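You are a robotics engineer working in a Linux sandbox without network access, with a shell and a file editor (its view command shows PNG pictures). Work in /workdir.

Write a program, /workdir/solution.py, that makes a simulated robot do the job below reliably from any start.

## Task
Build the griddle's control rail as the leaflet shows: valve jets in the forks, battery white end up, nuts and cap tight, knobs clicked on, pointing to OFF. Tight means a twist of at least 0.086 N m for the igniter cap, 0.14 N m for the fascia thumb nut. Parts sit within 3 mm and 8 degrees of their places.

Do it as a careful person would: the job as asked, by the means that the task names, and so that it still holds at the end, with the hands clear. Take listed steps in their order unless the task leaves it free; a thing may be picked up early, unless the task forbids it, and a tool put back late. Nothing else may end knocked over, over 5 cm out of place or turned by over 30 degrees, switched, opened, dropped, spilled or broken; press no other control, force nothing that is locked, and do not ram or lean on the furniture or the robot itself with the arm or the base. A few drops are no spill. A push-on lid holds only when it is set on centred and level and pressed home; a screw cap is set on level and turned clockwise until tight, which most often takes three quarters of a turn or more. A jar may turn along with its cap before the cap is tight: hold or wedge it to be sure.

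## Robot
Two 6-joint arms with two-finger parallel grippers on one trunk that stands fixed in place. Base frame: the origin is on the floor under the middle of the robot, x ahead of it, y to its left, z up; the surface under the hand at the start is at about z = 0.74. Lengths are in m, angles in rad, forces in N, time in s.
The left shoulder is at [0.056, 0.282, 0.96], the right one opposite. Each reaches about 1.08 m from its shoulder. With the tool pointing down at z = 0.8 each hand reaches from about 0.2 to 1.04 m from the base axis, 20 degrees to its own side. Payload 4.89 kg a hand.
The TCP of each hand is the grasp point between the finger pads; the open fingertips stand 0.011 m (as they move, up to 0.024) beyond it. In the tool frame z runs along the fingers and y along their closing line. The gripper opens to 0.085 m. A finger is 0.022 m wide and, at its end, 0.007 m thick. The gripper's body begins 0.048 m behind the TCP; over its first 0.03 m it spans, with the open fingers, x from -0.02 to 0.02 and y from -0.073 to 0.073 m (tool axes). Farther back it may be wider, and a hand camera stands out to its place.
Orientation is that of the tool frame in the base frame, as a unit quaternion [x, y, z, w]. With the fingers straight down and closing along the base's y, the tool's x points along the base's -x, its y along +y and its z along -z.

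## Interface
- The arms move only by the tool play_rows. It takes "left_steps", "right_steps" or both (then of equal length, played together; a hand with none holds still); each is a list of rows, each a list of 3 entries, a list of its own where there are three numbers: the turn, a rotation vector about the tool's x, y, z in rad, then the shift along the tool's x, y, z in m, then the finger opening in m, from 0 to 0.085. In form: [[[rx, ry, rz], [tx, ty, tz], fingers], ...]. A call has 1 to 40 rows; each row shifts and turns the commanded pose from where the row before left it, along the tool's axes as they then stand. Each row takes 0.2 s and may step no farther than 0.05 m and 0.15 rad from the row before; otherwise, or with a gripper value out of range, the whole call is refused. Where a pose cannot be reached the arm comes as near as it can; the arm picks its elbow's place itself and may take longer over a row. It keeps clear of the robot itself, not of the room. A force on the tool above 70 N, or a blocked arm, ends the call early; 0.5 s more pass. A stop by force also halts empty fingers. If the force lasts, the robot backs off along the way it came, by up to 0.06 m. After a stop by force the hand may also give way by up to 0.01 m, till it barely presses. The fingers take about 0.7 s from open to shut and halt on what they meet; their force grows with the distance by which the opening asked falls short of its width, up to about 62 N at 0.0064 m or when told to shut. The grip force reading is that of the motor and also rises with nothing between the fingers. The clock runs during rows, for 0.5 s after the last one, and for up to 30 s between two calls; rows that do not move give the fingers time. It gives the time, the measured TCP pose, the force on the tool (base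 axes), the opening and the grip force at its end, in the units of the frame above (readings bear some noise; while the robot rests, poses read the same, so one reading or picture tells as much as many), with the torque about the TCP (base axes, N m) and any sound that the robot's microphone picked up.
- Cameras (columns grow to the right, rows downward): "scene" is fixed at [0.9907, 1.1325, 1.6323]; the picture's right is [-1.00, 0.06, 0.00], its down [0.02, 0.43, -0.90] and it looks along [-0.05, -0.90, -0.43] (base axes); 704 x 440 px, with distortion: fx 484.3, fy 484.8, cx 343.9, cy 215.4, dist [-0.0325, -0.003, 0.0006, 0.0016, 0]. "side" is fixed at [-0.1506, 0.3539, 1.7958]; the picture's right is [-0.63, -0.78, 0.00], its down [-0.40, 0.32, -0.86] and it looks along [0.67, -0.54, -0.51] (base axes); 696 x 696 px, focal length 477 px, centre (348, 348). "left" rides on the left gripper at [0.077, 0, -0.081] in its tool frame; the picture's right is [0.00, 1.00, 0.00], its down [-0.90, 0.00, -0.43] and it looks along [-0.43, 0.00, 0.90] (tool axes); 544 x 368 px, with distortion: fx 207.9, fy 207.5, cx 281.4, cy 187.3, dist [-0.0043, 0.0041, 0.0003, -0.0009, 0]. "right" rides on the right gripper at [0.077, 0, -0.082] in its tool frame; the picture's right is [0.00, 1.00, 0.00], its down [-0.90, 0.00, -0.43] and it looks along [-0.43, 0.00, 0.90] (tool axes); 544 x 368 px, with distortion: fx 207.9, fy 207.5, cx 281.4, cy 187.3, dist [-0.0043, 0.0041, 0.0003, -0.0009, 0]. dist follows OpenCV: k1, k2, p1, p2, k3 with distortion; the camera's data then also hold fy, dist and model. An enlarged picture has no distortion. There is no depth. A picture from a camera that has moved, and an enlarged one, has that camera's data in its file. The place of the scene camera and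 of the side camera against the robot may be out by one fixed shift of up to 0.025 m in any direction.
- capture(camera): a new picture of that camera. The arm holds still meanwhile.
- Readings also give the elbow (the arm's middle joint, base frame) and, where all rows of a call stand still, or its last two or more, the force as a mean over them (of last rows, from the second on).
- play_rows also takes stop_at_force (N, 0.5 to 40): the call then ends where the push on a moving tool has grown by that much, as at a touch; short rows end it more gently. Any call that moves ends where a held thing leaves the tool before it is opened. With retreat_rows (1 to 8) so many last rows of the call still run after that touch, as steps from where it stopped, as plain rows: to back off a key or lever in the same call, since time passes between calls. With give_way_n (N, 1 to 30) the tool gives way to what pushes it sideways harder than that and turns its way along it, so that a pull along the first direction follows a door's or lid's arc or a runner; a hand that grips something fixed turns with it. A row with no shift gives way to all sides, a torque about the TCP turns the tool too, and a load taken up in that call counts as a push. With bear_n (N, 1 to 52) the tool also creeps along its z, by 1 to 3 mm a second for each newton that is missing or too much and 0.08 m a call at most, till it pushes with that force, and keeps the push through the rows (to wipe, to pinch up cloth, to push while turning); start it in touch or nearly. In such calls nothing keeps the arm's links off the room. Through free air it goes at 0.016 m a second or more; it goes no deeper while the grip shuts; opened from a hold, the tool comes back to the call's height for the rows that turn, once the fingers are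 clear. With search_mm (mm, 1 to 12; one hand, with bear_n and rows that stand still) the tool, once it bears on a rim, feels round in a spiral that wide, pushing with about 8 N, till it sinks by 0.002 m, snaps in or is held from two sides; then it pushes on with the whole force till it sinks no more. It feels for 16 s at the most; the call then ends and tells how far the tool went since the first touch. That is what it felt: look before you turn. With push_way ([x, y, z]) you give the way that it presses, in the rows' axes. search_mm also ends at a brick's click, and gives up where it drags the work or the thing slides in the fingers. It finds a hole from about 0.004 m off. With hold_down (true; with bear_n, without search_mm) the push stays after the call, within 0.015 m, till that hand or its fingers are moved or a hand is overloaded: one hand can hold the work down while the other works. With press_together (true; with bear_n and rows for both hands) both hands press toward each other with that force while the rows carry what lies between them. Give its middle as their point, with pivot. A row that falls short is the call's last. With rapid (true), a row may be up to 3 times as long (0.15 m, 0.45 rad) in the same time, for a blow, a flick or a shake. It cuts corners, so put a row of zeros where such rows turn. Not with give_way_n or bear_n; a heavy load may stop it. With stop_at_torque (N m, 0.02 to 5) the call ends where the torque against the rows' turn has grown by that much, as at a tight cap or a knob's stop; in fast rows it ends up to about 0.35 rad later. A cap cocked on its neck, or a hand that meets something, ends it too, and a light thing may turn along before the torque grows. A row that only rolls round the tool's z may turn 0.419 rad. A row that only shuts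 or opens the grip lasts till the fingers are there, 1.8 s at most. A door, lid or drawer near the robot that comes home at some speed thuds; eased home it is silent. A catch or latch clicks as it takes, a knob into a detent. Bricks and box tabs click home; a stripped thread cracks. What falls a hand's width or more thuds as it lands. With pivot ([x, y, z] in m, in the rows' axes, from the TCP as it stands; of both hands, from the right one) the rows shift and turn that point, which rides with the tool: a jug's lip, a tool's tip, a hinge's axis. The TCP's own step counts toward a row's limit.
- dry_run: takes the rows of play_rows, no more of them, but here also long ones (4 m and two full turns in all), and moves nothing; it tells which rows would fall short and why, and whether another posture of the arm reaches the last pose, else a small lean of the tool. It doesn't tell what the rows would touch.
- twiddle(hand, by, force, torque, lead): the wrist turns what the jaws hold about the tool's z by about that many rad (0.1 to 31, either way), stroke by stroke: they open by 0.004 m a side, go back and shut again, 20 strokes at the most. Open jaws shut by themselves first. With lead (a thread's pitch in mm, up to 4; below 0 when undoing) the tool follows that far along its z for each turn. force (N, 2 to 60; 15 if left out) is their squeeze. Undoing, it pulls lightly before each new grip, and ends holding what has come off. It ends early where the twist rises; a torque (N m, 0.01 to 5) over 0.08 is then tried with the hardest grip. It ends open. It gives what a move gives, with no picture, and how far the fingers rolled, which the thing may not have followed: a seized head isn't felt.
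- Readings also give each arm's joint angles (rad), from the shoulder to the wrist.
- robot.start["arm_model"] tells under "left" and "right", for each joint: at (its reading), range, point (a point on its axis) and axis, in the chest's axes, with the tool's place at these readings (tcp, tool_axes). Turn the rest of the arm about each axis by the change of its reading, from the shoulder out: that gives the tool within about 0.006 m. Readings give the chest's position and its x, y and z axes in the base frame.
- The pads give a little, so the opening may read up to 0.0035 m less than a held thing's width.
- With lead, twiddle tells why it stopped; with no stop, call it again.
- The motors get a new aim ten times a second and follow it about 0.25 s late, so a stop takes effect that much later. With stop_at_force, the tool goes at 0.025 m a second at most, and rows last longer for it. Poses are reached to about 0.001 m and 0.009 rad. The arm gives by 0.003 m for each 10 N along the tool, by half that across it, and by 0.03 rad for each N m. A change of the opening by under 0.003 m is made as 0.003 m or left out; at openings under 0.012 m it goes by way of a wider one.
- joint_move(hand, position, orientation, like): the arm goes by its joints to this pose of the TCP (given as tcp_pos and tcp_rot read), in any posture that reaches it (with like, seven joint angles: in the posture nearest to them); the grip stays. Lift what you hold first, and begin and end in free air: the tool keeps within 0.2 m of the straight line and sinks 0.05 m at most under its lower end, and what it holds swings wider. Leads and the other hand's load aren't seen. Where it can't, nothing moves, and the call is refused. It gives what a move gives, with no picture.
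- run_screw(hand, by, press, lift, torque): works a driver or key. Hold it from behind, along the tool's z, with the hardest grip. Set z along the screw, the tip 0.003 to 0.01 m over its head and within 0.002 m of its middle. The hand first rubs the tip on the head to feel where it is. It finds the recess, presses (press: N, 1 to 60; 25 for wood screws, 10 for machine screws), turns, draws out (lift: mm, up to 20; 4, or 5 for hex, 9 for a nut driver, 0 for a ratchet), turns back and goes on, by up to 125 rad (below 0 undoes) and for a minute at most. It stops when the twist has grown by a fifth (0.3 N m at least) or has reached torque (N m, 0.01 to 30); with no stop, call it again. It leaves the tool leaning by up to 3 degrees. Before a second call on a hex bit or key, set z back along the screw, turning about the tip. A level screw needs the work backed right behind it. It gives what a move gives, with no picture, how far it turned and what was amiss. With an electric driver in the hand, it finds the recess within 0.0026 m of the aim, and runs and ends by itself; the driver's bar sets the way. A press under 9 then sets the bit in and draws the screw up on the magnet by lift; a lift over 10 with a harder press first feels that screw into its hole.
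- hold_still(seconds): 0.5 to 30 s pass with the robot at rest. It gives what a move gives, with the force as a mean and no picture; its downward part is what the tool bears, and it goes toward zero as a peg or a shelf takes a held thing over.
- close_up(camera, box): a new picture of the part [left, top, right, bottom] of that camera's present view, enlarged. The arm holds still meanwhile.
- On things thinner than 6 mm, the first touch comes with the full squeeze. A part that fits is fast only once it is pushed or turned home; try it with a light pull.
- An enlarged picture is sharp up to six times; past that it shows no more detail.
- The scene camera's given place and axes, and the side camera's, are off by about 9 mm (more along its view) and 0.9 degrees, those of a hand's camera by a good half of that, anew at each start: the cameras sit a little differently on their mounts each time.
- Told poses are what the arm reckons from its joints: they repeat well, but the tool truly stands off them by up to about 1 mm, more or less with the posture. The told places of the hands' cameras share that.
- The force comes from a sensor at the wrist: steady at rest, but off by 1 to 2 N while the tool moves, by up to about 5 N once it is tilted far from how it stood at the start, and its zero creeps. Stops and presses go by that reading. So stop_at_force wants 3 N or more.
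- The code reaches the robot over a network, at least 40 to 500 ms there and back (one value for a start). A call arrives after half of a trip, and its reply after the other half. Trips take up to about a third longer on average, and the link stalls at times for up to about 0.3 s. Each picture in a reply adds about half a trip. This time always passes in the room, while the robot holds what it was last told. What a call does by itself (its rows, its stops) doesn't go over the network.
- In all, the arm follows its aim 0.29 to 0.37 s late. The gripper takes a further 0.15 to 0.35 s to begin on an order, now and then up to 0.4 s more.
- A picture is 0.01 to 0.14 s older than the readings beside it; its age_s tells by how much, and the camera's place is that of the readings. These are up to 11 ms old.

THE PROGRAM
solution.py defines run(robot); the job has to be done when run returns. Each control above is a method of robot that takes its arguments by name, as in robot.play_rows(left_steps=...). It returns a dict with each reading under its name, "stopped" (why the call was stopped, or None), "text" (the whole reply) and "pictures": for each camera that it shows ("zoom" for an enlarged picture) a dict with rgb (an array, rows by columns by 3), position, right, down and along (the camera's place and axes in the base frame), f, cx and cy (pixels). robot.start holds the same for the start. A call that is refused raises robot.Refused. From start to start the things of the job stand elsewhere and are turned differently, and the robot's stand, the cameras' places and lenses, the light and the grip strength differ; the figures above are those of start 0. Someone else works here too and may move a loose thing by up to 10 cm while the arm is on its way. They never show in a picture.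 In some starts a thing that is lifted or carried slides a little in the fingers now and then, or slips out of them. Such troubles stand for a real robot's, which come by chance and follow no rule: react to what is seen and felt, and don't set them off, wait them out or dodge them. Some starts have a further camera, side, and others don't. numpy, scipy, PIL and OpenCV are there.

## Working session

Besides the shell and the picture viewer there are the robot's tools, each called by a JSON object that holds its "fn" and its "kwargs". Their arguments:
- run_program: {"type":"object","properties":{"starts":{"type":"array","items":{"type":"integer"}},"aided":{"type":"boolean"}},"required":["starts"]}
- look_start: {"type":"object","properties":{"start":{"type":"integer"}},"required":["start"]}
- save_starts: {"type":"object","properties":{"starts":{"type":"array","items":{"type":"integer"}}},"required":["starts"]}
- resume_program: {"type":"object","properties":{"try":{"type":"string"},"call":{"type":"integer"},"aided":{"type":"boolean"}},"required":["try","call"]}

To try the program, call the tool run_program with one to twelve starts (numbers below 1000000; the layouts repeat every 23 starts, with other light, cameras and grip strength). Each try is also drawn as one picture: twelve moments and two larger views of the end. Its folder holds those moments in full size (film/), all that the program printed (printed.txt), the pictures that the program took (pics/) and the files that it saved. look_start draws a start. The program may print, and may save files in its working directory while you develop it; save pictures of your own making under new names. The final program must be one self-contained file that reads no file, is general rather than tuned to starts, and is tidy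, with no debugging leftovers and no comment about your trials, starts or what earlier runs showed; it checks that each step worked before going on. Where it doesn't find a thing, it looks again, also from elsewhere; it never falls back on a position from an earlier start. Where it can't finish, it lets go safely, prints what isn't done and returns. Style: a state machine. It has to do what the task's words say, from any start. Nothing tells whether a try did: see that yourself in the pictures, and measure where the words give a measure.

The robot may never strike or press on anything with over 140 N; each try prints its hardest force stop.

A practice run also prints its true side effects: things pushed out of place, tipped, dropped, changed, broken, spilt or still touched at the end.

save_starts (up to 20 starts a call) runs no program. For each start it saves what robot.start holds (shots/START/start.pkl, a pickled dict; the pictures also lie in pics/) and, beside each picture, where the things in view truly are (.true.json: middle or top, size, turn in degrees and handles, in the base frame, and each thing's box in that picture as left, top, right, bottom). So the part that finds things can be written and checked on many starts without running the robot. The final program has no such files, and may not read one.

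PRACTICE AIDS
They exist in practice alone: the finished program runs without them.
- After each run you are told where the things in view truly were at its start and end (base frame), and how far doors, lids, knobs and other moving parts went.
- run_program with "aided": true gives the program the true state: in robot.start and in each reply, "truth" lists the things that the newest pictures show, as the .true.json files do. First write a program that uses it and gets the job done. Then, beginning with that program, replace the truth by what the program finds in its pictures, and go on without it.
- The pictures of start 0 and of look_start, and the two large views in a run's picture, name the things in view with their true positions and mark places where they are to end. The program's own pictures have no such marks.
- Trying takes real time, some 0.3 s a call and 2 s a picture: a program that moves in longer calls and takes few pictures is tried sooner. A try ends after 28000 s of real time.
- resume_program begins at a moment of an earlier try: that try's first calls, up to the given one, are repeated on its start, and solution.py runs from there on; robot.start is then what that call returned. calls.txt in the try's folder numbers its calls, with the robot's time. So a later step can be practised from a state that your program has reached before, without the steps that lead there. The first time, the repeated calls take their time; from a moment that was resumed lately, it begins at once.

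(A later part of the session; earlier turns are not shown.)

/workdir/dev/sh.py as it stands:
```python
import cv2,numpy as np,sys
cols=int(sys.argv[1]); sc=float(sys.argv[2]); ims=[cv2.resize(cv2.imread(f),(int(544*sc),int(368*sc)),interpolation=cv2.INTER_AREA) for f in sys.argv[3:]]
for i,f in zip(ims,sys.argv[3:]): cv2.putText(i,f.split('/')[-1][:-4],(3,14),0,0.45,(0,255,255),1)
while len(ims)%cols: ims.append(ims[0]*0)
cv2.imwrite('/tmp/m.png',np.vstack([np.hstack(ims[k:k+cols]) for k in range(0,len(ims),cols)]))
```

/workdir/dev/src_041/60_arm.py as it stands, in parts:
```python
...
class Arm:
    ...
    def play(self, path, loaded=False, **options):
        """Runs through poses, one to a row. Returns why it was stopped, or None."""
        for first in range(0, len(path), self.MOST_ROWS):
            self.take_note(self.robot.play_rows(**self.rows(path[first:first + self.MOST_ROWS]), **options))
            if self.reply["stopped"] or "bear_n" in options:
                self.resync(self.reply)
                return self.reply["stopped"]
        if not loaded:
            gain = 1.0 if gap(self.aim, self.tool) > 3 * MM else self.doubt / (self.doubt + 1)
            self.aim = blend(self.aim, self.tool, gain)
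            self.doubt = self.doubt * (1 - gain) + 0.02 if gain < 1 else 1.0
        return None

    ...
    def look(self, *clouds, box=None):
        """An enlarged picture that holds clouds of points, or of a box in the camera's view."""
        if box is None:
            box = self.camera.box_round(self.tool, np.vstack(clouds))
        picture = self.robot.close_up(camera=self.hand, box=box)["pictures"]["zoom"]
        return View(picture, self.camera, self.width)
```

View /workdir/runs/042_start202/film.png

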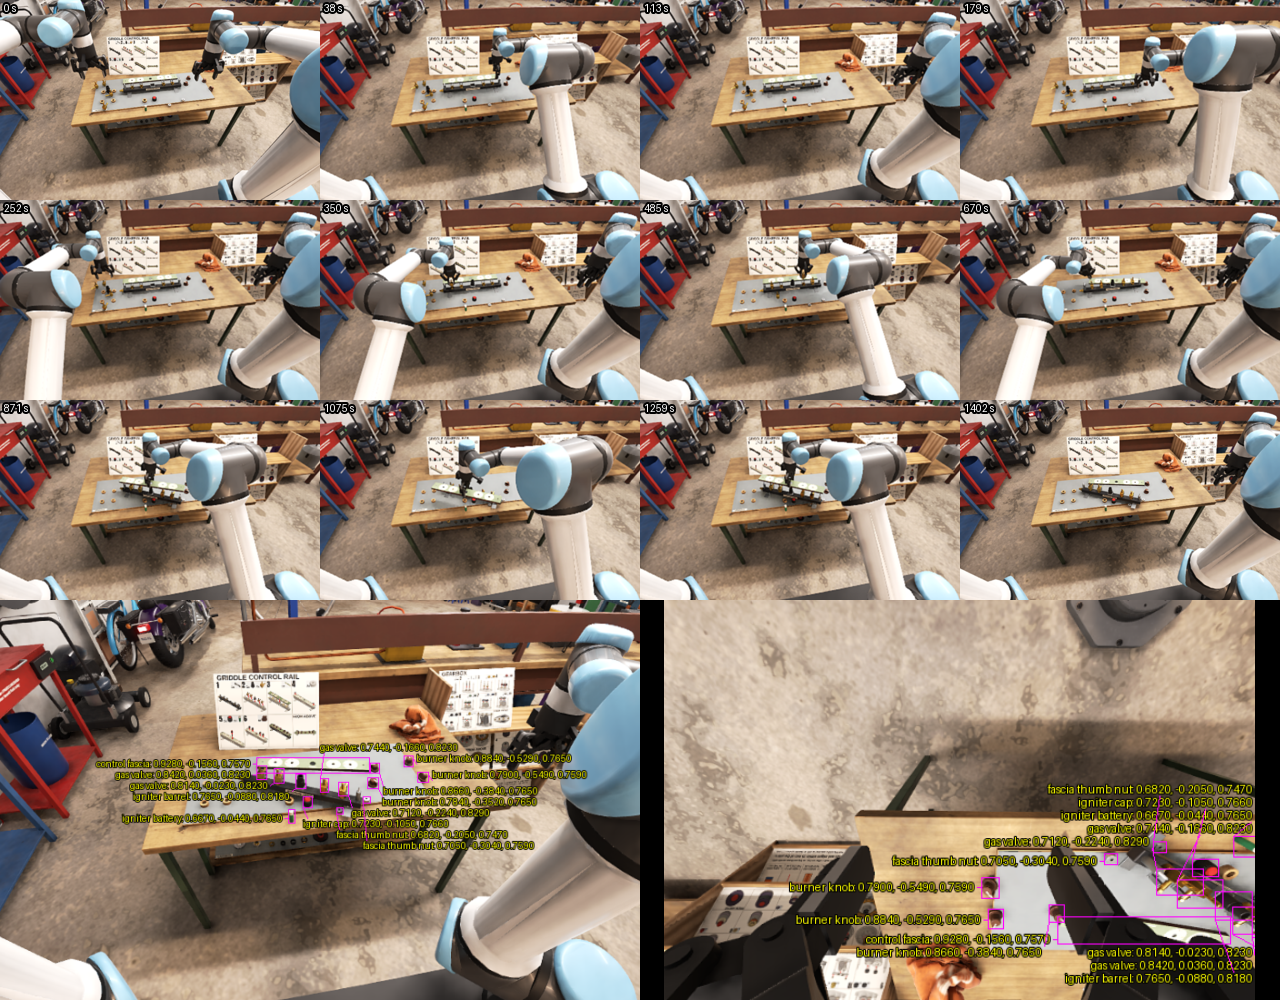

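```bash
cd /workdir/runs/042_start202; cat printed.txt; ls pics | grep zoom.png | sort -n | tr '\n' ' '; echo; awk '{print $1,$2,$4}' calls.txt | tr '\n' ';' | sed 's/play_rows/p/g; s/close_up/C/g'; cat ../../dev/src/77_haul.py
```

```text
pick: the fascia is not where it was
haul: the fascia is not where it was
line_up: the fascia is not seen between the fingers
draw_back: the fascia does not go into its place
examine: the fascia is not seen in its place
draw_back: the fascia does not go into its place
examine: the fascia is not seen in its place
line_up: the rail is not where it was
examine: the fascia is not seen in its place
Not done: fascia, nut, battery, cap, knob
004_zoom.png 006_zoom.png 010_zoom.png 013_zoom.png 015_zoom.png 018_zoom.png 020_zoom.png 023_zoom.png 026_zoom.png 028_zoom.png 031_zoom.png 033_zoom.png 037_zoom.png 040_zoom.png 042_zoom.png 045_zoom.png 047_zoom.png 050_zoom.png 052_zoom.png 056_zoom.png 059_zoom.png 061_zoom.png 064_zoom.png 066_zoom.png 069_zoom.png 071_zoom.png 074_zoom.png 076_zoom.png 079_zoom.png 081_zoom.png 084_zoom.png 086_zoom.png 089_zoom.png 092_zoom.png 094_zoom.png 096_zoom.png 099_zoom.png 101_zoom.png 104_zoom.png 106_zoom.png 109_zoom.png 113_zoom.png 115_zoom.png 117_zoom.png 119_zoom.png 122_zoom.png 124_zoom.png 126_zoom.png 128_zoom.png 131_zoom.png 133_zoom.png 135_zoom.png 143_zoom.png 152_zoom.png 160_zoom.png 170_zoom.png 173_zoom.png 181_zoom.png 191_zoom.png 194_zoom.png 201_zoom.png 209_zoom.png 217_zoom.png 225_zoom.png 233_zoom.png 239_zoom.png 246_zoom.png 248_zoom.png 256_zoom.png 265_zoom.png 267_zoom.png 275_zoom.png 284_zoom.png 289_zoom.png 291_zoom.png 306_zoom.png 309_zoom.png 311_zoom.png 317_zoom.png 319_zoom.png 322_zoom.png 324_zoom.png 326_zoom.png 329_zoom.png 336_zoom.png 345_zoom.png 347_zoom.png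 353_zoom.png 355_zoom.png 358_zoom.png 360_zoom.png 362_zoom.png 366_zoom.png 369_zoom.png 371_zoom.png 379_zoom.png 390_zoom.png 392_zoom.png 395_zoom.png 398_zoom.png 400_zoom.png 402_zoom.png 404_zoom.png 406_zoom.png 408_zoom.png 411_zoom.png 415_zoom.png 417_zoom.png 424_zoom.png 431_zoom.png 434_zoom.png 439_zoom.png 445_zoom.png 448_zoom.png 452_zoom.png 458_zoom.png 462_zoom.png 475_zoom.png 477_zoom.png 480_zoom.png 483_zoom.png 485_zoom.png 487_zoom.png 489_zoom.png 494_zoom.png 496_zoom.png 499_zoom.png 501_zoom.png 503_zoom.png 507_zoom.png 510_zoom.png 512_zoom.png 519_zoom.png 525_zoom.png 528_zoom.png 532_zoom.png 540_zoom.png 543_zoom.png 547_zoom.png 554_zoom.png 557_zoom.png 572_zoom.png 574_zoom.png 577_zoom.png 579_zoom.png 581_zoom.png 583_zoom.png 585_zoom.png 591_zoom.png 593_zoom.png 596_zoom.png 598_zoom.png 600_zoom.png 603_zoom.png 606_zoom.png 608_zoom.png 615_zoom.png 623_zoom.png 626_zoom.png 630_zoom.png 637_zoom.png 641_zoom.png 645_zoom.png 656_zoom.png 658_zoom.png 661_zoom.png 663_zoom.png 665_zoom.png 667_zoom.png 669_zoom.png 
1 2.2 p;2 5.5 p;3 5.7 C;4 8.3 p;5 8.5 C;6 12.3 p;7 16.2 p;8 16.3 C;9 18.9 p;10 19.1 C;11 21.5 p;12 21.7 C;13 26.1 p;14 26.4 C;15 28.2 p;16 28.4 C;17 31.8 p;18 32.0 C;19 37.6 p;20 37.8 C;21 40.4 p;22 40.6 C;23 44.0 p;24 44.2 C;25 46.8 p;26 47.0 C;27 64.5 p;28 68.7 p;29 68.9 C;30 70.7 p;31 70.9 C;32 74.5 p;33 74.7 C;34 80.1 p;35 80.3 C;36 83.1 p;37 83.3 C;38 86.7 p;39 86.9 C;40 89.5 p;41 89.7 C;42 113.0 p;43 116.4 p;44 116.6 C;45 119.6 p;46 119.9 C;47 124.4 p;48 124.6 C;49 127.7 p;50 127.8 C;51 132.4 p;52 132.6 C;53 135.6 p;54 135.8 C;55 140.3 p;56 140.5 C;57 143.6 p;58 143.8 C;59 148.9 p;60 149.1 C;61 152.1 p;62 152.3 C;63 157.2 p;64 157.4 C;65 160.4 p;66 160.6 C;67 165.7 p;68 165.9 C;69 168.9 p;70 169.1 C;71 178.6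 p;72 178.8 C;73 181.8 p;74 182.0 C;75 186.2 p;76 186.4 C;77 189.6 p;78 189.8 C;79 197.5 p;80 197.7 C;81 200.8 p;82 200.9 C;83 209.1 p;84 209.2 C;85 211.7 p;86 211.9 C;87 220.8 p;88 224.5 p;89 224.7 C;90 228.8 p;91 229.0 C;92 231.7 p;93 231.8 C;94 234.9 p;95 235.1 C;96 238.6 p;97 238.8 C;98 241.8 p;99 242.0 C;100 245.5 p;101 245.7 C;102 248.7 p;103 248.9 C;104 252.3 p;105 252.5 C;106 255.5 p;107 255.7 C;108 261.7 p;109 261.9 C;110 263.5 p;111 266.8 p;112 268.2 p;113 269.7 p;114 271.9 p;115 275.1 p;116 275.4 C;117 278.3 p;118 280.0 p;119 282.4 p;120 283.8 p;121 285.5 p;122 290.1 p;123 294.2 p;124 294.4 C;125 296.0 p;126 299.5 p;127 300.8 p;128 302.3 p;129 304.5 p;130 306.9 p;131 307.0 C;132 309.6 p;133 310.9 p;134 312.2 p;135 315.4 p;136 317.5 p;137 319.6 p;138 321.1 p;139 322.8 p;140 323.0 C;141 327.4 p;142 331.1 p;143 331.3 C;144 332.8 p;145 336.0 p;146 337.3 p;147 339.0 p;148 341.3 p;149 346.1 p;150 346.3 C;151 349.1 p;152 350.4 p;153 351.7 p;154 353.6 p;155 355.7 p;156 357.8 p;157 359.5 p;158 361.2 p;159 361.4 C;160 369.6 p;161 369.8 C;162 371.2 p;163 374.7 p;164 376.0 p;165 377.7 p;166 380.0 p;167 382.7 p;168 382.9 C;169 385.4 p;170 387.3 p;171 389.9 p;172 391.5 p;173 393.2 p;174 397.1 p;175 397.3 C;176 398.7 p;177 402.2 p;178 403.5 p;179 405.0 p;180 407.3 p;181 411.9 p;182 412.4 C;183 414.9 p;184 416.8 p;185 419.5 p;186 420.9 p;187 422.6 p;188 427.3 p;189 432.4 p;190 432.6 C;191 434.0 p;192 437.5 p;193 438.8 p;194 440.5 p;195 442.8 p;196 447.1 p;197 447.2 C;198 450.1 p;199 451.4 p;200 452.6 p;201 454.4 p;202 456.5 p;203 456.7 C;204 460.5 p;205 462.6 p;206 464.7 p;207 466.2 p;208 467.9 p;209 468.1 C;210 471.0 p;211 471.2 C;212 472.6 p;213 476.4 p;214 477.7 p;215 479.2 p;216 481.5 p;217 484.8 p;218 485.0 C;219 487.9 p;220 489.2 p;221 490.5 p;222 493.6 p;223 495.7 p;224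 497.8 p;225 499.2 p;226 500.9 p;227 501.1 C;228 503.6 p;229 503.7 C;230 505.2 p;231 508.7 p;232 510.0 p;233 511.6 p;234 513.9 p;235 515.9 p;236 516.1 C;237 518.5 p;238 519.8 p;239 521.0 p;240 524.0 p;241 526.1 p;242 528.2 p;243 529.7 p;244 531.4 p;245 531.6 C;246 537.8 p;247 539.0 p;248 544.6 p;249 544.8 C;250 548.7 p;251 548.9 C;252 550.4 p;253 552.9 p;254 554.2 p;255 555.5 p;256 558.0 p;257 559.3 p;258 560.6 p;259 562.6 p;260 565.9 p;261 567.7 p;262 569.2 p;263 573.2 p;264 579.0 p;265 579.2 C;266 583.8 p;267 588.3 p;268 588.5 C;269 592.4 p;270 592.6 C;271 594.0 hold_still;272 597.3 p;273 601.6 p;274 604.9 p;275 605.0 C;276 607.5 p;277 607.7 C;278 611.3 p;279 615.5 p;280 615.7 C;281 617.9 p;282 618.1 C;283 620.5 p;284 620.7 C;285 634.0 p;286 634.2 C;287 635.8 p;288 639.1 p;289 640.3 p;290 642.0 p;291 644.3 p;292 646.7 p;293 646.9 C;294 649.8 p;295 651.7 p;296 654.3 p;297 656.0 p;298 657.7 p;299 663.9 p;300 669.6 p;301 669.8 C;302 673.4 p;303 673.6 C;304 675.0 hold_still;305 677.3 p;306 679.6 p;307 683.3 p;308 687.4 p;309 687.6 C;310 690.0 p;311 690.2 C;312 694.2 p;313 698.6 p;314 698.8 C;315 702.1 p;316 702.3 C;317 704.7 p;318 704.9 C;319 714.5 p;320 718.8 p;321 719.0 C;322 723.6 p;323 727.4 p;324 727.6 C;325 731.2 p;326 731.5 C;327 733.0 p;328 736.6 p;329 737.9 p;330 740.0 p;331 742.3 p;332 744.7 p;333 744.9 C;334 747.1 hold_still;335 748.2 p;336 750.5 p;337 752.7 p;338 756.7 p;339 758.2 p;340 759.9 p;341 762.1 p;342 766.3 p;343 769.7 p;344 769.9 C;345 772.3 p;346 772.5 C;347 776.3 p;348 781.2 p;349 781.4 C;350 784.7 p;351 784.9 C;352 787.3 p;353 787.5 C;354 797.6 p;355 797.8 C;356 800.8 p;357 801.0 C;358 804.9 p;359 805.1 C;360 808.6 p;361 808.8 C;362 813.5 p;363 817.6 p;364 818.0 C;365 822.6 p;366 826.1 p;367 826.3 C;368 829.9 p;369 830.1 C;370 831.7 p;371 835.0 p;372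 836.3 p;373 838.5 p;374 840.8 p;375 844.0 p;376 844.2 C;377 846.8 p;378 848.1 p;379 849.4 p;380 852.3 p;381 854.3 p;382 856.5 p;383 856.7 C;384 862.4 p;385 864.5 p;386 864.7 C;387 867.8 p;388 871.5 p;389 873.0 p;390 873.2 C;391 875.9 p;392 877.2 p;393 878.5 p;394 881.5 p;395 883.6 p;396 883.8 C;397 888.2 p;398 890.3 p;399 890.5 C;400 893.6 p;401 897.3 p;402 898.9 p;403 899.1 C;404 901.8 p;405 903.1 p;406 904.4 p;407 907.4 p;408 909.5 p;409 909.7 C;410 918.4 p;411 920.5 p;412 920.7 C;413 924.0 p;414 928.2 p;415 929.5 hold_still;416 930.5 p;417 932.8 p;418 935.2 p;419 939.0 p;420 940.5 p;421 942.2 p;422 944.5 p;423 948.8 p;424 952.1 p;425 952.3 C;426 955.6 p;427 955.8 C;428 960.4 p;429 964.5 p;430 964.7 C;431 966.9 p;432 967.1 C;433 969.5 p;434 969.7 C;435 975.2 p;436 975.4 C;437 978.4 p;438 978.6 C;439 981.2 hold_still;440 983.5 p;441 987.1 p;442 990.5 p;443 990.6 C;444 993.1 p;445 993.2 C;446 997.2 p;447 1001.7 p;448 1001.9 C;449 1005.2 p;450 1005.4 C;451 1007.8 p;452 1008.1 C;453 1017.2 p;454 1021.4 p;455 1021.6 C;456 1026.2 p;457 1030.5 p;458 1030.7 C;459 1035.4 p;460 1035.6 C;461 1037.1 p;462 1040.6 p;463 1041.8 p;464 1044.2 p;465 1046.5 p;466 1049.7 p;467 1049.8 C;468 1052.5 p;469 1053.8 p;470 1055.0 p;471 1058.0 p;472 1060.0 p;473 1060.2 C;474 1064.6 p;475 1066.7 p;476 1066.8 C;477 1069.8 p;478 1073.5 p;479 1075.0 p;480 1075.2 C;481 1078.1 p;482 1079.3 p;483 1080.6 p;484 1083.2 p;485 1085.3 p;486 1087.4 p;487 1087.6 C;488 1093.4 p;489 1095.5 p;490 1095.7 C;491 1098.7 p;492 1102.3 p;493 1103.8 p;494 1104.0 C;495 1106.7 p;496 1107.9 p;497 1109.2 p;498 1112.0 p;499 1114.1 p;500 1116.2 p;501 1116.3 C;502 1125.0 p;503 1127.0 p;504 1127.2 C;505 1130.3 p;506 1134.6 p;507 1135.8 hold_still;508 1136.9 p;509 1139.2 p;510 1141.5 p;511 1145.3 p;512 1146.8 p;513 1148.5 p;514 1150.8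 p;515 1154.9 p;516 1156.2 p;517 1159.6 p;518 1159.8 C;519 1162.3 p;520 1162.5 C;521 1166.3 p;522 1170.2 p;523 1170.4 C;524 1173.7 p;525 1173.9 C;526 1176.3 p;527 1176.5 C;528 1183.2 p;529 1183.4 C;530 1186.4 p;531 1186.6 C;532 1189.2 hold_still;533 1191.5 p;534 1195.2 p;535 1198.5 p;536 1198.7 C;537 1201.0 p;538 1201.2 C;539 1204.8 p;540 1209.0 p;541 1209.2 C;542 1211.5 p;543 1211.6 C;544 1215.0 p;545 1215.2 C;546 1224.7 p;547 1228.8 p;548 1229.0 C;549 1233.6 p;550 1237.9 p;551 1238.3 C;552 1242.0 p;553 1242.2 C;554 1243.7 p;555 1247.0 p;556 1248.2 p;557 1250.6 p;558 1252.9 p;559 1256.1 p;560 1256.3 C;561 1259.2 p;562 1260.5 p;563 1261.8 p;564 1264.5 p;565 1266.6 p;566 1268.7 p;567 1268.9 C;568 1285.7 p;569 1287.7 p;570 1287.9 C;571 1291.0 p;572 1295.2 p;573 1296.7 p;574 1296.9 C;575 1299.7 p;576 1301.0 p;577 1302.3 p;578 1304.8 p;579 1306.9 p;580 1309.0 p;581 1309.2 C;582 1327.9 p;583 1330.0 p;584 1330.2 C;585 1333.4 p;586 1337.9 p;587 1339.4 p;588 1339.6 C;589 1342.0 hold_still;590 1343.0 p;591 1345.3 p;592 1348.3 p;593 1352.2 p;594 1353.7 p;595 1355.3 p;596 1357.6 p;597 1362.0 p;598 1366.2 p;599 1366.4 C;600 1369.7 p;601 1369.9 C;602 1373.9 p;603 1377.4 p;604 1377.6 C;605 1380.9 p;606 1381.1 C;607 1383.5 p;608 1383.7 C;609 1390.4 p;610 1390.6 C;611 1393.6 p;612 1393.8 C;613 1396.3 hold_still;614 1398.7 p;615 1402.4 p;

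# --------------------------------------------------------------------------
# Where one hand cannot reach the fascia's middle, both hands bring it nearer: their shut fingers
# lean forward and press on its ends
# --------------------------------------------------------------------------

HAUL_LIFT, HAUL_GAP, HAUL_GIVE, HAUL_PRESS = 6 * MM, 6 * MM, 12 * MM, 18
SHUT_FINGERS = block("black", (-11, 11), (-7.4, 7.4), (-6, fingertip(0) / MM)).corners


@dataclass
class Haul:
    """Each hand's pose in the fascia's frame, and the fascia's pose at the end."""
    part: Part
    holds: list
    target: np.ndarray


def inner_face(hold):
    """The corners of the shut fingertips that face the fascia, from the level of its underside."""
    corners = carry(hold, SHUT_FINGERS) - FASCIA_UNDERSIDE * Z
    return corners[np.argsort(np.sign(hold[1, 3]) * corners[:, 1])[:4]]


def at_end(hold, frame, bench):
    """A pose in the fascia's frame, shifted till the shut fingertips meet its end just off the ground."""
    for _ in range(3):
        corners = carry(frame @ hold, SHUT_FINGERS)
        hold = shifted(hold, (1.2 * MM - np.min(corners[:, 2] - bench.ground(corners, 3 * MM))) * Z)
        inner = inner_face(hold)
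        cut = np.array([inner[inner[:, 2].argmin()]]
                       + [a + (b - a) * a[2] / (a[2] - b[2]) for a in inner for b in inner if a[2] < 0 < b[2]])
        middle = (cut[:, 0].min() + cut[:, 0].max()) / 2
        hold = shifted(hold, (0.05 * frame[2, 0] - middle, np.sign(hold[1, 3]) * FASCIA_END - cut[-1, 1], 0))
    return hold


def end_holds(arm, frame, bench):
    """The poses, in the fascia's frame, at which a hand can press on the end on its side; the most upright first."""
    facing = np.sign(frame[1, 1])
    end = facing * arm.side
    attitudes = sorted(itertools.product(np.arange(0, 1, 0.12), (0.08, 0.16, 0.33), np.arange(4)),
                       key=lambda angles: angles[0] + angles[1] + 0.1 * (angles[2] % 2))
    rotations = (turn(X, -end * outward) @ turn(Y, -facing * forward) @ turn(Z, azimuth * np.pi / 2) @ TOOL_DOWN
                 for forward, outward, azimuth in attitudes)
    holds = (at_end(pose(rotation, (0, end * FASCIA_END, 0.02)), frame, bench) for rotation in rotations)
    return [hold for hold in holds if inner_face(hold)[:, 2].min() < -1.5 * MM]


def beside(tool, frame, distance):
    """A hand's pose moved outward, along the fascia."""
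    return shifted(tool, distance * frame[:3, 1] * np.sign((tool - frame)[:3, 3] @ frame[:3, 1]))


def haul_way(start, target):
    """Up, across and down. The fascia keeps whatever lean it has until it is let go."""
    yaw = angle_about(Z, start[:3, 1], target[:3, 1])
    end = pose(turn(Z, yaw) @ start[:3, :3], target[:3, 3])
    end = shifted(end, (target[2, 3] - FASCIA.lowest(end)) * Z)
    level = max(FASCIA.lowest(start), target[2, 3]) + HAUL_LIFT
    return [start] + [shifted(frame, (level - FASCIA.lowest(frame)) * Z) for frame in (start, end)] + [end]


def plan_haul(planner):
    """The shortest haul to where one hand can take the fascia; failing that, one that goes part of the way."""
    crew, room, start = planner.crew, planner.room, planner.part.frame
    bench = crew.bench

    def is_free(frame):
        return room.off_things(FASCIA, frame, 6 * MM) >= 6 * MM

    def bears(arm, hold, frame, margin):
        return (room.takes_shut(arm, frame @ hold, margin)
                and arm.kinematics.reaches(beside(frame @ hold, frame, -HAUL_GIVE)))

    def comes(arm, hold, frame, margin):
        tool = beside(frame @ hold, frame, HAUL_GAP)
        return room.takes_shut(arm, tool, margin) and room.takes_shut(arm, shifted(tool, 0.05 * Z), margin)

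    holds = [[hold for hold in end_holds(arm, start, bench) if not bench.shuns(start @ hold)
              and bears(arm, hold, start, MARGINS[1]) and comes(arm, hold, start, MARGINS[1])] for arm in crew.arms]
    if start[2, 2] < 0.9 or not all(holds):
        return None
    rotation = bench.rail[:3, :3] @ turn(Z, np.pi * (start[1, 1] < 0))
    places = Grid(bench.board, (0.087, 0.145), (-0.3, 0.3), 0.01).points[:, ::2].reshape(-1, 3)
    targets = [pose(rotation, place) for place in places if is_free(pose(rotation, place))]
    ready = [target for target in sorted(targets, key=lambda target: gap(target, start))
             if all(planner.direct(shifted(target, offset), MARGINS[0]) for offset in (0.004 * X, -0.004 * X))]

    def to_go(frame):
        return min((gap(frame, target) for target in ready), default=0)

    for target in ready + sorted((target for target in targets if 0 < to_go(target) < to_go(start) - 0.015), key=to_go):
        _, lifted, across, end = haul_way(start, target)
        frames = [end] + [blend(lifted, across, share) for share in np.linspace(1, 0, 6)]
        if all(map(is_free, frames[:-1])):
            chosen = [next((hold for hold in choice if comes(arm, hold, end, MARGINS[0])
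                            and all(bears(arm, hold, frame, MARGINS[0]) for frame in frames)), None)
                      for arm, choice in zip(crew.arms, holds)]
            if all(hold is not None for hold in chosen):
                return Haul(planner.part, chosen, target)
    return None


def flank(crew, haul):
    """Looks at the fascia's ends and sets a hand down beside each. Returns the holds as they now are."""
    part, bench, views = haul.part, crew.bench, []
    for arm, hold in zip(crew.arms, haul.holds):
        arm.opening = 0.0
        crew.travel(arm, shifted(beside(part.frame @ hold, part.frame, HAUL_GAP), 0.05 * Z), alone=not views)
        views.append(arm.look(ball(carry(part.frame, hold[:3, 3] * [0, 0.85, 0]), 0.09)))
    refind(part, views, bench)
    part.frame = rested(part.frame, bench)
    holds = [at_end(hold, part.frame, bench) for hold in haul.holds]
    for arm, hold in zip(crew.arms, holds):
        tool = beside(part.frame @ hold, part.frame, HAUL_GAP)
        arm.go(shifted(tool, 0.04 * Z))
        if arm.touch(shifted(tool, 0.002 * Z), 6, step=0.005):
            bench.shunned.append(part.frame @ hold)
            raise Setback("the fingers met something beside the fascia")
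        arm.follow([tool])
    return holds


def carry_out(crew, haul):
    """Presses the fascia between both hands, carries it and draws the hands off."""
    part, bench, (left, right) = haul.part, crew.bench, crew.arms
    tools = [part.frame @ hold for hold in flank(crew, haul)]
    way = haul_way(part.frame, haul.target)
    frames = [way[0]] + [frame for start, end in zip(way, way[1:]) for frame in left.line(start, end, 0.005)]
    stretches = [[way[0]] * 7] + [frames[first:first + Arm.MOST_ROWS + 1]
                                  for first in range(0, len(frames) - 1, Arm.MOST_ROWS)]
    crew.play_both([arm.line(arm.aim, tool, 1) * 2 for arm, tool in zip(crew.arms, tools)])
    bench.loose.remove(part)
    for since, *ahead in stretches:
        crew.play_both([[frame @ inverse(since) @ arm.aim for frame in ahead] for arm in crew.arms],
                       bear_n=HAUL_PRESS, press_together=True)
        trace("span", 1000 * (gap(left.tool, right.tool) - gap(*tools)))  #dev
        if gap(left.tool, right.tool) < gap(*tools) - HAUL_GIVE:
            bench.shunned += tools
            raise Setback("the fascia slipped from between the hands")
    crew.play_both([[beside(arm.aim, way[-1], share * 0.012) for share in (0.3, 0.6, 1, 1)] for arm in crew.arms])
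    crew.play_both([[shifted(arm.aim, share * 0.06 * Z) for share in (0.3, 0.6, 1)] for arm in crew.arms])
    part.frame = haul.target
    bench.loose.append(part)
```

```bash
cd /workdir/dev; P=../runs/042_start202/pics; F=""; for n in 289 291 306 309 311 317 319 322 324 326 329 336 345 347 353 355; do F="$F $P/${n}_zoom.png"; done; python3 sh.py 4 0.66 $F
```

```text
(no output)
```

View /tmp/m.png

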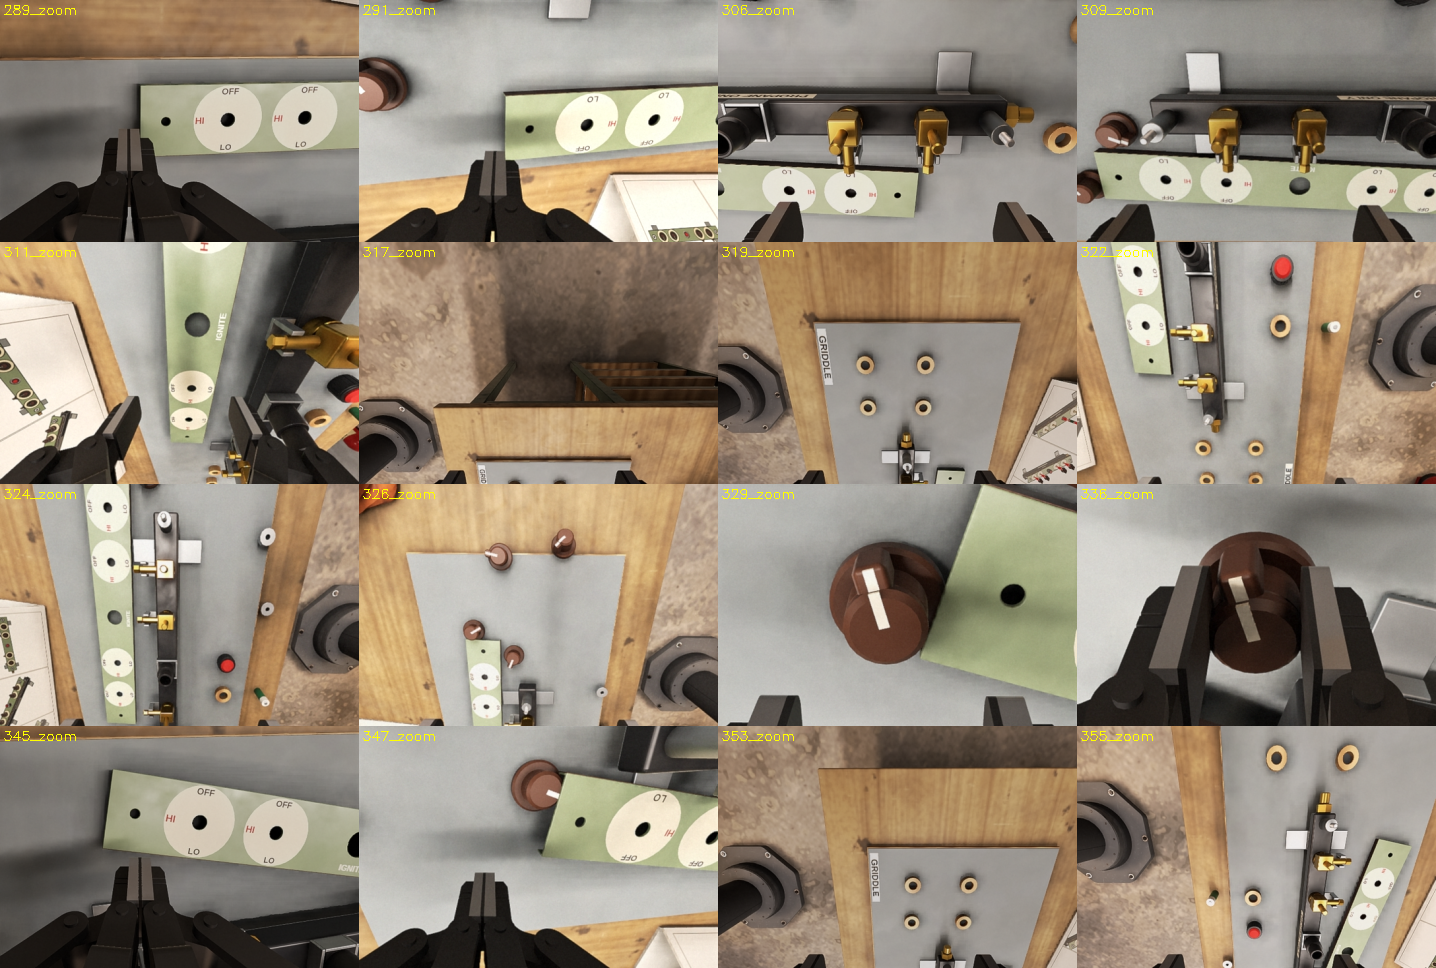

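```bash
cd /workdir/dev; P=../runs/042_start202/pics; F=""; for n in 358 360 362 366 369 371 379 390 392 395 398 400 402 404 406 408 411 415 417 424; do F="$F $P/${n}_zoom.png"; done; python3 sh.py 4 0.66 $F
```

```text
(no output)
```

View /tmp/m.png

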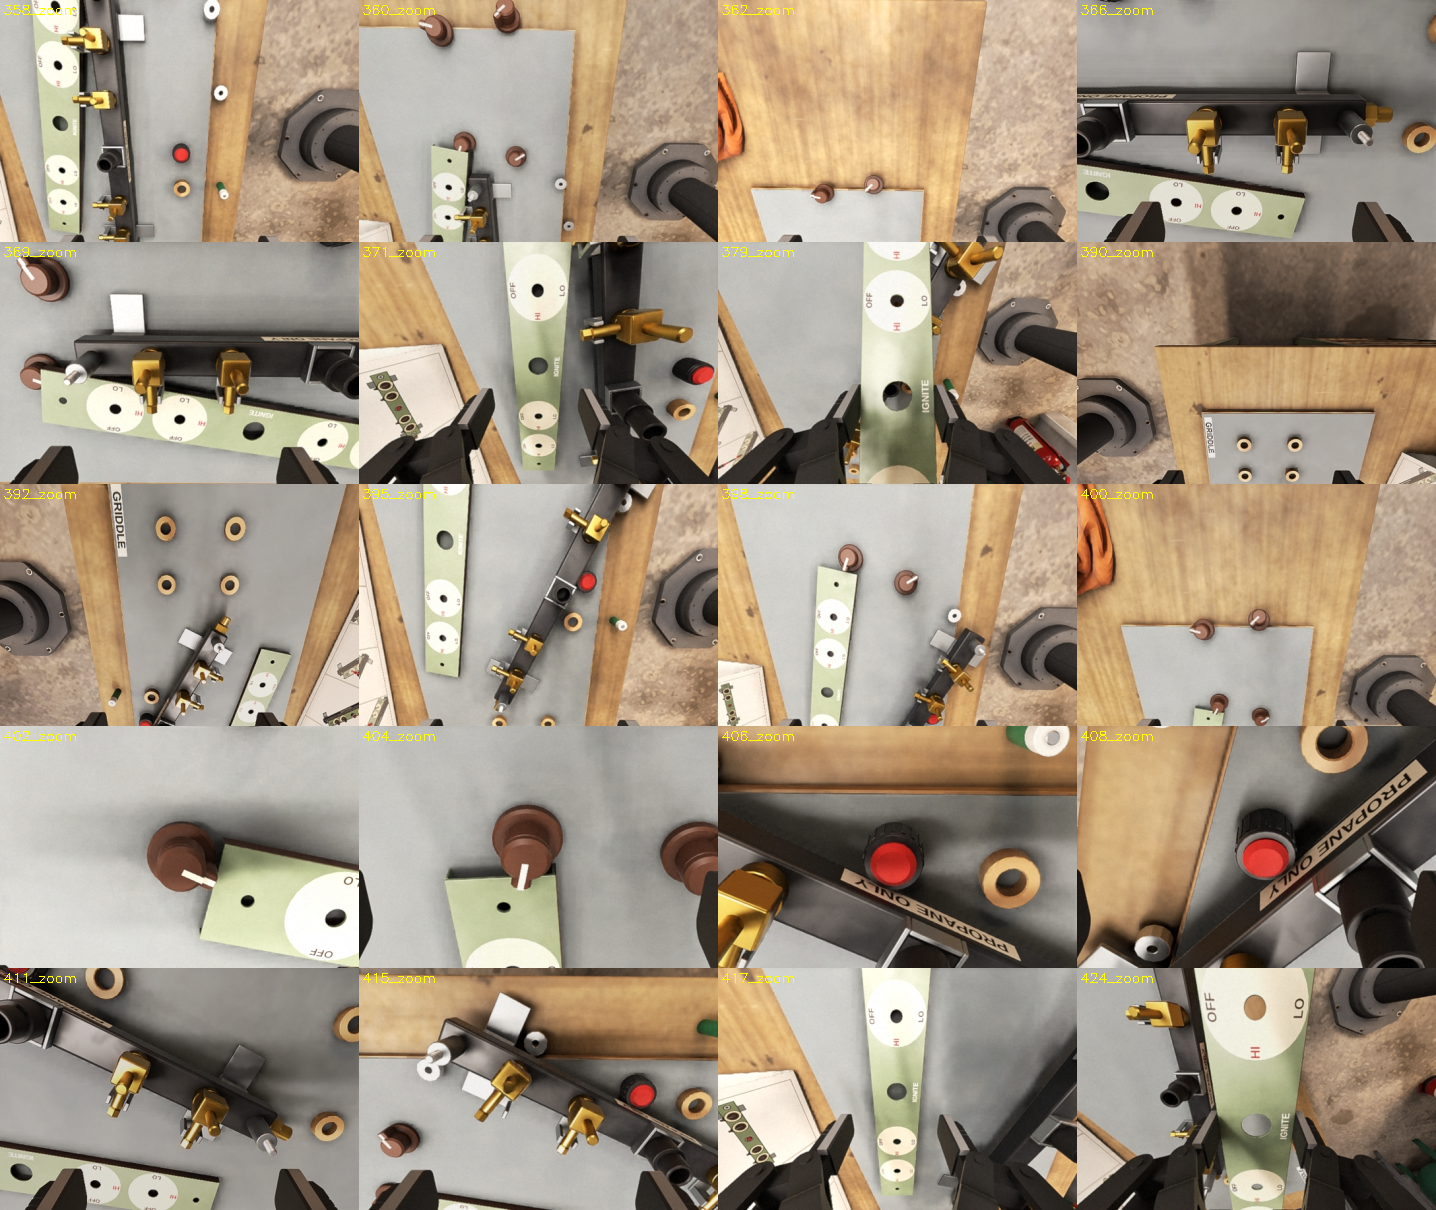

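```bash
cd /workdir; cp solution.py dev/final_041.py; cat > solution.py <<'E'
def run(robot):
    s = robot.start
    print({k: s[k] for k in s if k.endswith(('tcp_pos', 'opening', 'ft_force'))}, s.get('stopped'))
    for cam in ('scene', 'side', 'right'):
        try:
            r = robot.capture(camera=cam)
        except Exception as e:
            continue
        print(cam, [(t['name'], t['centre'], t.get('yaw'), t.get('tilt')) for t in r['truth'] if 'fascia' in t['name'] or 'knob' in t['name'] or 'rail' in t['name']])
E
```

```text
(no output)
```

{"fn": "resume_program", "kwargs": {"try": "042_start202", "call": 262, "aided": true}}

```text
start 202: the program ran to its end; ended at 570 s after 3 calls; force stops 0; side effects: none; picture: runs/043_start202/film.png
truly, at the start (base frame, m): gas valve middle [0.824, 0.194, 0.783], turned 15.0 degrees; gas valve middle [0.925, 0.306, 0.783], turned 32.0 degrees; gas valve middle [0.722, 0.209, 0.783], turned -111.0 degrees; gas valve middle [0.965, 0.236, 0.783], turned -97.0 degrees; igniter barrel middle [0.876, 0.203, 0.778], turned 132.0 degrees; igniter battery middle [0.667, -0.044, 0.765], turned 89.0 degrees; control fascia middle [0.975, -0.115, 0.757], turned -90.0 degrees; burner knob middle [0.79, -0.548, 0.759], turned -44.0 degrees; burner knob middle [0.883, -0.529, 0.765], turned -103.0 degrees; burner knob middle [0.869, -0.375, 0.765], turned -22.0 degrees; burner knob middle [0.935, -0.416, 0.765], turned 119.0 degrees; igniter cap middle [0.742, -0.112, 0.766], turned -52.0 degrees; fascia thumb nut middle [0.682, -0.205, 0.747], turned -106.0 degrees; fascia thumb nut middle [0.705, -0.304, 0.759], turned 28.0 degrees; gas rail middle [0.845, -0.102, 0.798], turned -90.0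 degrees
truly, at the end (base frame, m): gas valve middle [0.86, -0.035, 0.823], turned -90.0 degrees; gas valve middle [0.86, 0.03, 0.823], turned -90.0 degrees; gas valve middle [0.86, -0.26, 0.823], turned -90.0 degrees; gas valve middle [0.86, -0.195, 0.823], turned -90.0 degrees; igniter barrel middle [0.846, -0.115, 0.818], turned 90.0 degrees; igniter battery middle [0.667, -0.044, 0.765], turned 89.0 degrees; control fascia middle [0.943, -0.141, 0.787], turned -90.0 degrees; burner knob middle [0.79, -0.548, 0.759], turned -44.0 degrees; burner knob middle [0.883, -0.529, 0.765], turned -103.0 degrees; burner knob middle [0.869, -0.375, 0.765], turned -22.0 degrees; burner knob middle [0.936, -0.416, 0.765], turned 119.0 degrees; igniter cap middle [0.742, -0.112, 0.766], turned -52.0 degrees; fascia thumb nut middle [0.682, -0.205, 0.747], turned -106.0 degrees; fascia thumb nut middle [0.705, -0.304, 0.759], turned 28.0 degrees; gas rail middle [0.845, -0.102, 0.798], turned -90.0 degrees; griddle board middle [0.86, -0.115, 0.753], turned -90.0 degrees
{'left_tcp_pos': [0.9367, 0.0907, 0.8389], 'left_ft_force': [-0.4, 0.0, -1.4], 'left_opening': 0.0, 'right_tcp_pos': [0.9414, -0.3602, 0.8381], 'right_ft_force': [-1.0, 0.3, -1.3], 'right_opening': 0.0} None
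scene [('control fascia', [0.943, -0.141, 0.787], -90.0, 8), ('burner knob', [0.79, -0.548, 0.759], -44.0, 26), ('burner knob', [0.883, -0.529, 0.765], -103.0, 0), ('burner knob', [0.869, -0.375, 0.765], -22.0, 0), ('burner knob', [0.936, -0.416, 0.765], 119.0, 0), ('fascia thumb nut', [0.682, -0.205, 0.747], -106.0, 0), ('fascia thumb nut', [0.705, -0.304, 0.759], 28.0, 0), ('gas rail', [0.845, -0.102, 0.798], -90.0, 0)]
side [('control fascia', [0.943, -0.141, 0.787], -90.0, 8), ('burner knob', [0.79, -0.548, 0.759], -44.0, 26), ('burner knob', [0.883, -0.529, 0.765], -103.0, 0), ('burner knob', [0.869, -0.375, 0.765], -22.0, 0), ('burner knob', [0.936, -0.416, 0.765], 119.0, 0), ('fascia thumb nut', [0.682, -0.205, 0.747], -106.0, 0), ('fascia thumb nut', [0.705, -0.304, 0.759], 28.0, 0), ('gas rail', [0.845, -0.102, 0.798], -90.0, 0)]
right [('control fascia', [0.943, -0.141, 0.787], -90.0, 8), ('burner knob', [0.79, -0.548, 0.759], -44.0, 26), ('burner knob', [0.883, -0.529, 0.765], -103.0, 0), ('burner knob', [0.869, -0.375, 0.765], -22.0, 0), ('burner knob', [0.936, -0.416, 0.765], 119.0, 0), ('fascia thumb nut', [0.682, -0.205, 0.747], -106.0, 0), ('fascia thumb nut', [0.705, -0.304, 0.759], 28.0, 0), ('gas rail', [0.845, -0.102, 0.798], -90.0, 0)]
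```

{"fn": "resume_program", "kwargs": {"try": "042_start202", "call": 291, "aided": true}}

```text
start 202: the program ran to its end; ended at 645 s after 3 calls; force stops 0; side effects: burner knob3 is still touched; picture: runs/044_start202/film.png
truly, at the start (base frame, m): gas valve middle [0.824, 0.194, 0.783], turned 15.0 degrees; gas valve middle [0.925, 0.306, 0.783], turned 32.0 degrees; gas valve middle [0.722, 0.209, 0.783], turned -111.0 degrees; gas valve middle [0.965, 0.236, 0.783], turned -97.0 degrees; igniter barrel middle [0.876, 0.203, 0.778], turned 132.0 degrees; igniter battery middle [0.667, -0.044, 0.765], turned 89.0 degrees; control fascia middle [0.975, -0.115, 0.757], turned -90.0 degrees; burner knob middle [0.79, -0.548, 0.759], turned -44.0 degrees; burner knob middle [0.883, -0.529, 0.765], turned -103.0 degrees; burner knob middle [0.869, -0.375, 0.765], turned -22.0 degrees; burner knob middle [0.935, -0.416, 0.765], turned 119.0 degrees; igniter cap middle [0.742, -0.112, 0.766], turned -52.0 degrees; fascia thumb nut middle [0.682, -0.205, 0.747], turned -106.0 degrees; fascia thumb nut middle [0.705, -0.304, 0.759], turned 28.0 degrees; gas rail middle [0.845, -0.102, 0.798], turned -90.0 degrees
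truly, at the end (base frame, m): gas valve middle [0.86, -0.035, 0.823], turned -90.0 degrees; gas valve middle [0.86, 0.03, 0.823], turned -90.0 degrees; gas valve middle [0.86, -0.26, 0.823], turned -90.0 degrees; gas valve middle [0.86, -0.195, 0.823], turned -90.0 degrees; igniter barrel middle [0.846, -0.115, 0.818], turned 90.0 degrees; igniter battery middle [0.667, -0.044, 0.765], turned 89.0 degrees; control fascia middle [0.931, -0.189, 0.772], turned -93.0 degrees; burner knob middle [0.79, -0.549, 0.759], turned -44.0 degrees; burner knob middle [0.883, -0.529, 0.765], turned -103.0 degrees; burner knob middle [0.869, -0.375, 0.765], turned -22.0 degrees; burner knob middle [0.934, -0.42, 0.795], turned 119.0 degrees; igniter cap middle [0.742, -0.112, 0.766], turned -52.0 degrees; fascia thumb nut middle [0.682, -0.205, 0.747], turned -106.0 degrees; fascia thumb nut middle [0.705, -0.304, 0.759], turned 28.0 degrees; orange t-shirt middle [1.103, -0.652, 0.775], its own corners (two of the hem, then the upper outer ends) [[1.098, -0.733, 0.742], [1.08, -0.657, 0.741], [1.201, -0.636, 0.741], [1.03, -0.713, 0.743]], the middle of its top edge [1.156, -0.561, 0.742], 17% lying open; gas rail middle [0.845, -0.102, 0.798], turned -90.0 degrees
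{'left_tcp_pos': [0.4791, 0.599, 1.0504], 'left_ft_force': [-1.0, 0.0, -1.8], 'left_opening': 0.0853, 'right_tcp_pos': [0.9281, -0.4209, 0.8207], 'right_ft_force': [-0.7, 0.9, -1.6], 'right_opening': 0.024} None
scene [('control fascia', [0.931, -0.189, 0.772], -93.0, 4), ('burner knob', [0.79, -0.548, 0.759], -44.0, 26), ('burner knob', [0.883, -0.529, 0.765], -103.0, 0), ('burner knob', [0.869, -0.375, 0.765], -22.0, 0), ('burner knob', [0.934, -0.419, 0.795], 119.0, 0), ('fascia thumb nut', [0.682, -0.205, 0.747], -106.0, 0), ('fascia thumb nut', [0.705, -0.304, 0.759], 28.0, 0), ('gas rail', [0.845, -0.102, 0.798], -90.0, 0)]
side [('control fascia', [0.931, -0.189, 0.772], -93.0, 4), ('burner knob', [0.79, -0.548, 0.759], -44.0, 26), ('burner knob', [0.883, -0.529, 0.765], -103.0, 0), ('burner knob', [0.869, -0.375, 0.765], -22.0, 0), ('burner knob', [0.934, -0.419, 0.795], 119.0, 0), ('fascia thumb nut', [0.682, -0.205, 0.747], -106.0, 0), ('fascia thumb nut', [0.705, -0.304, 0.759], 28.0, 0), ('gas rail', [0.845, -0.102, 0.798], -90.0, 0)]
right [('control fascia', [0.931, -0.189, 0.772], -93.0, 4), ('burner knob', [0.79, -0.549, 0.759], -44.0, 26), ('burner knob', [0.883, -0.529, 0.765], -103.0, 0), ('burner knob', [0.869, -0.375, 0.765], -22.0, 0), ('burner knob', [0.934, -0.42, 0.795], 119.0, 0), ('fascia thumb nut', [0.682, -0.205, 0.747], -106.0, 0), ('fascia thumb nut', [0.705, -0.304, 0.759], 28.0, 0), ('gas rail', [0.845, -0.102, 0.798], -90.0, 0)]
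```

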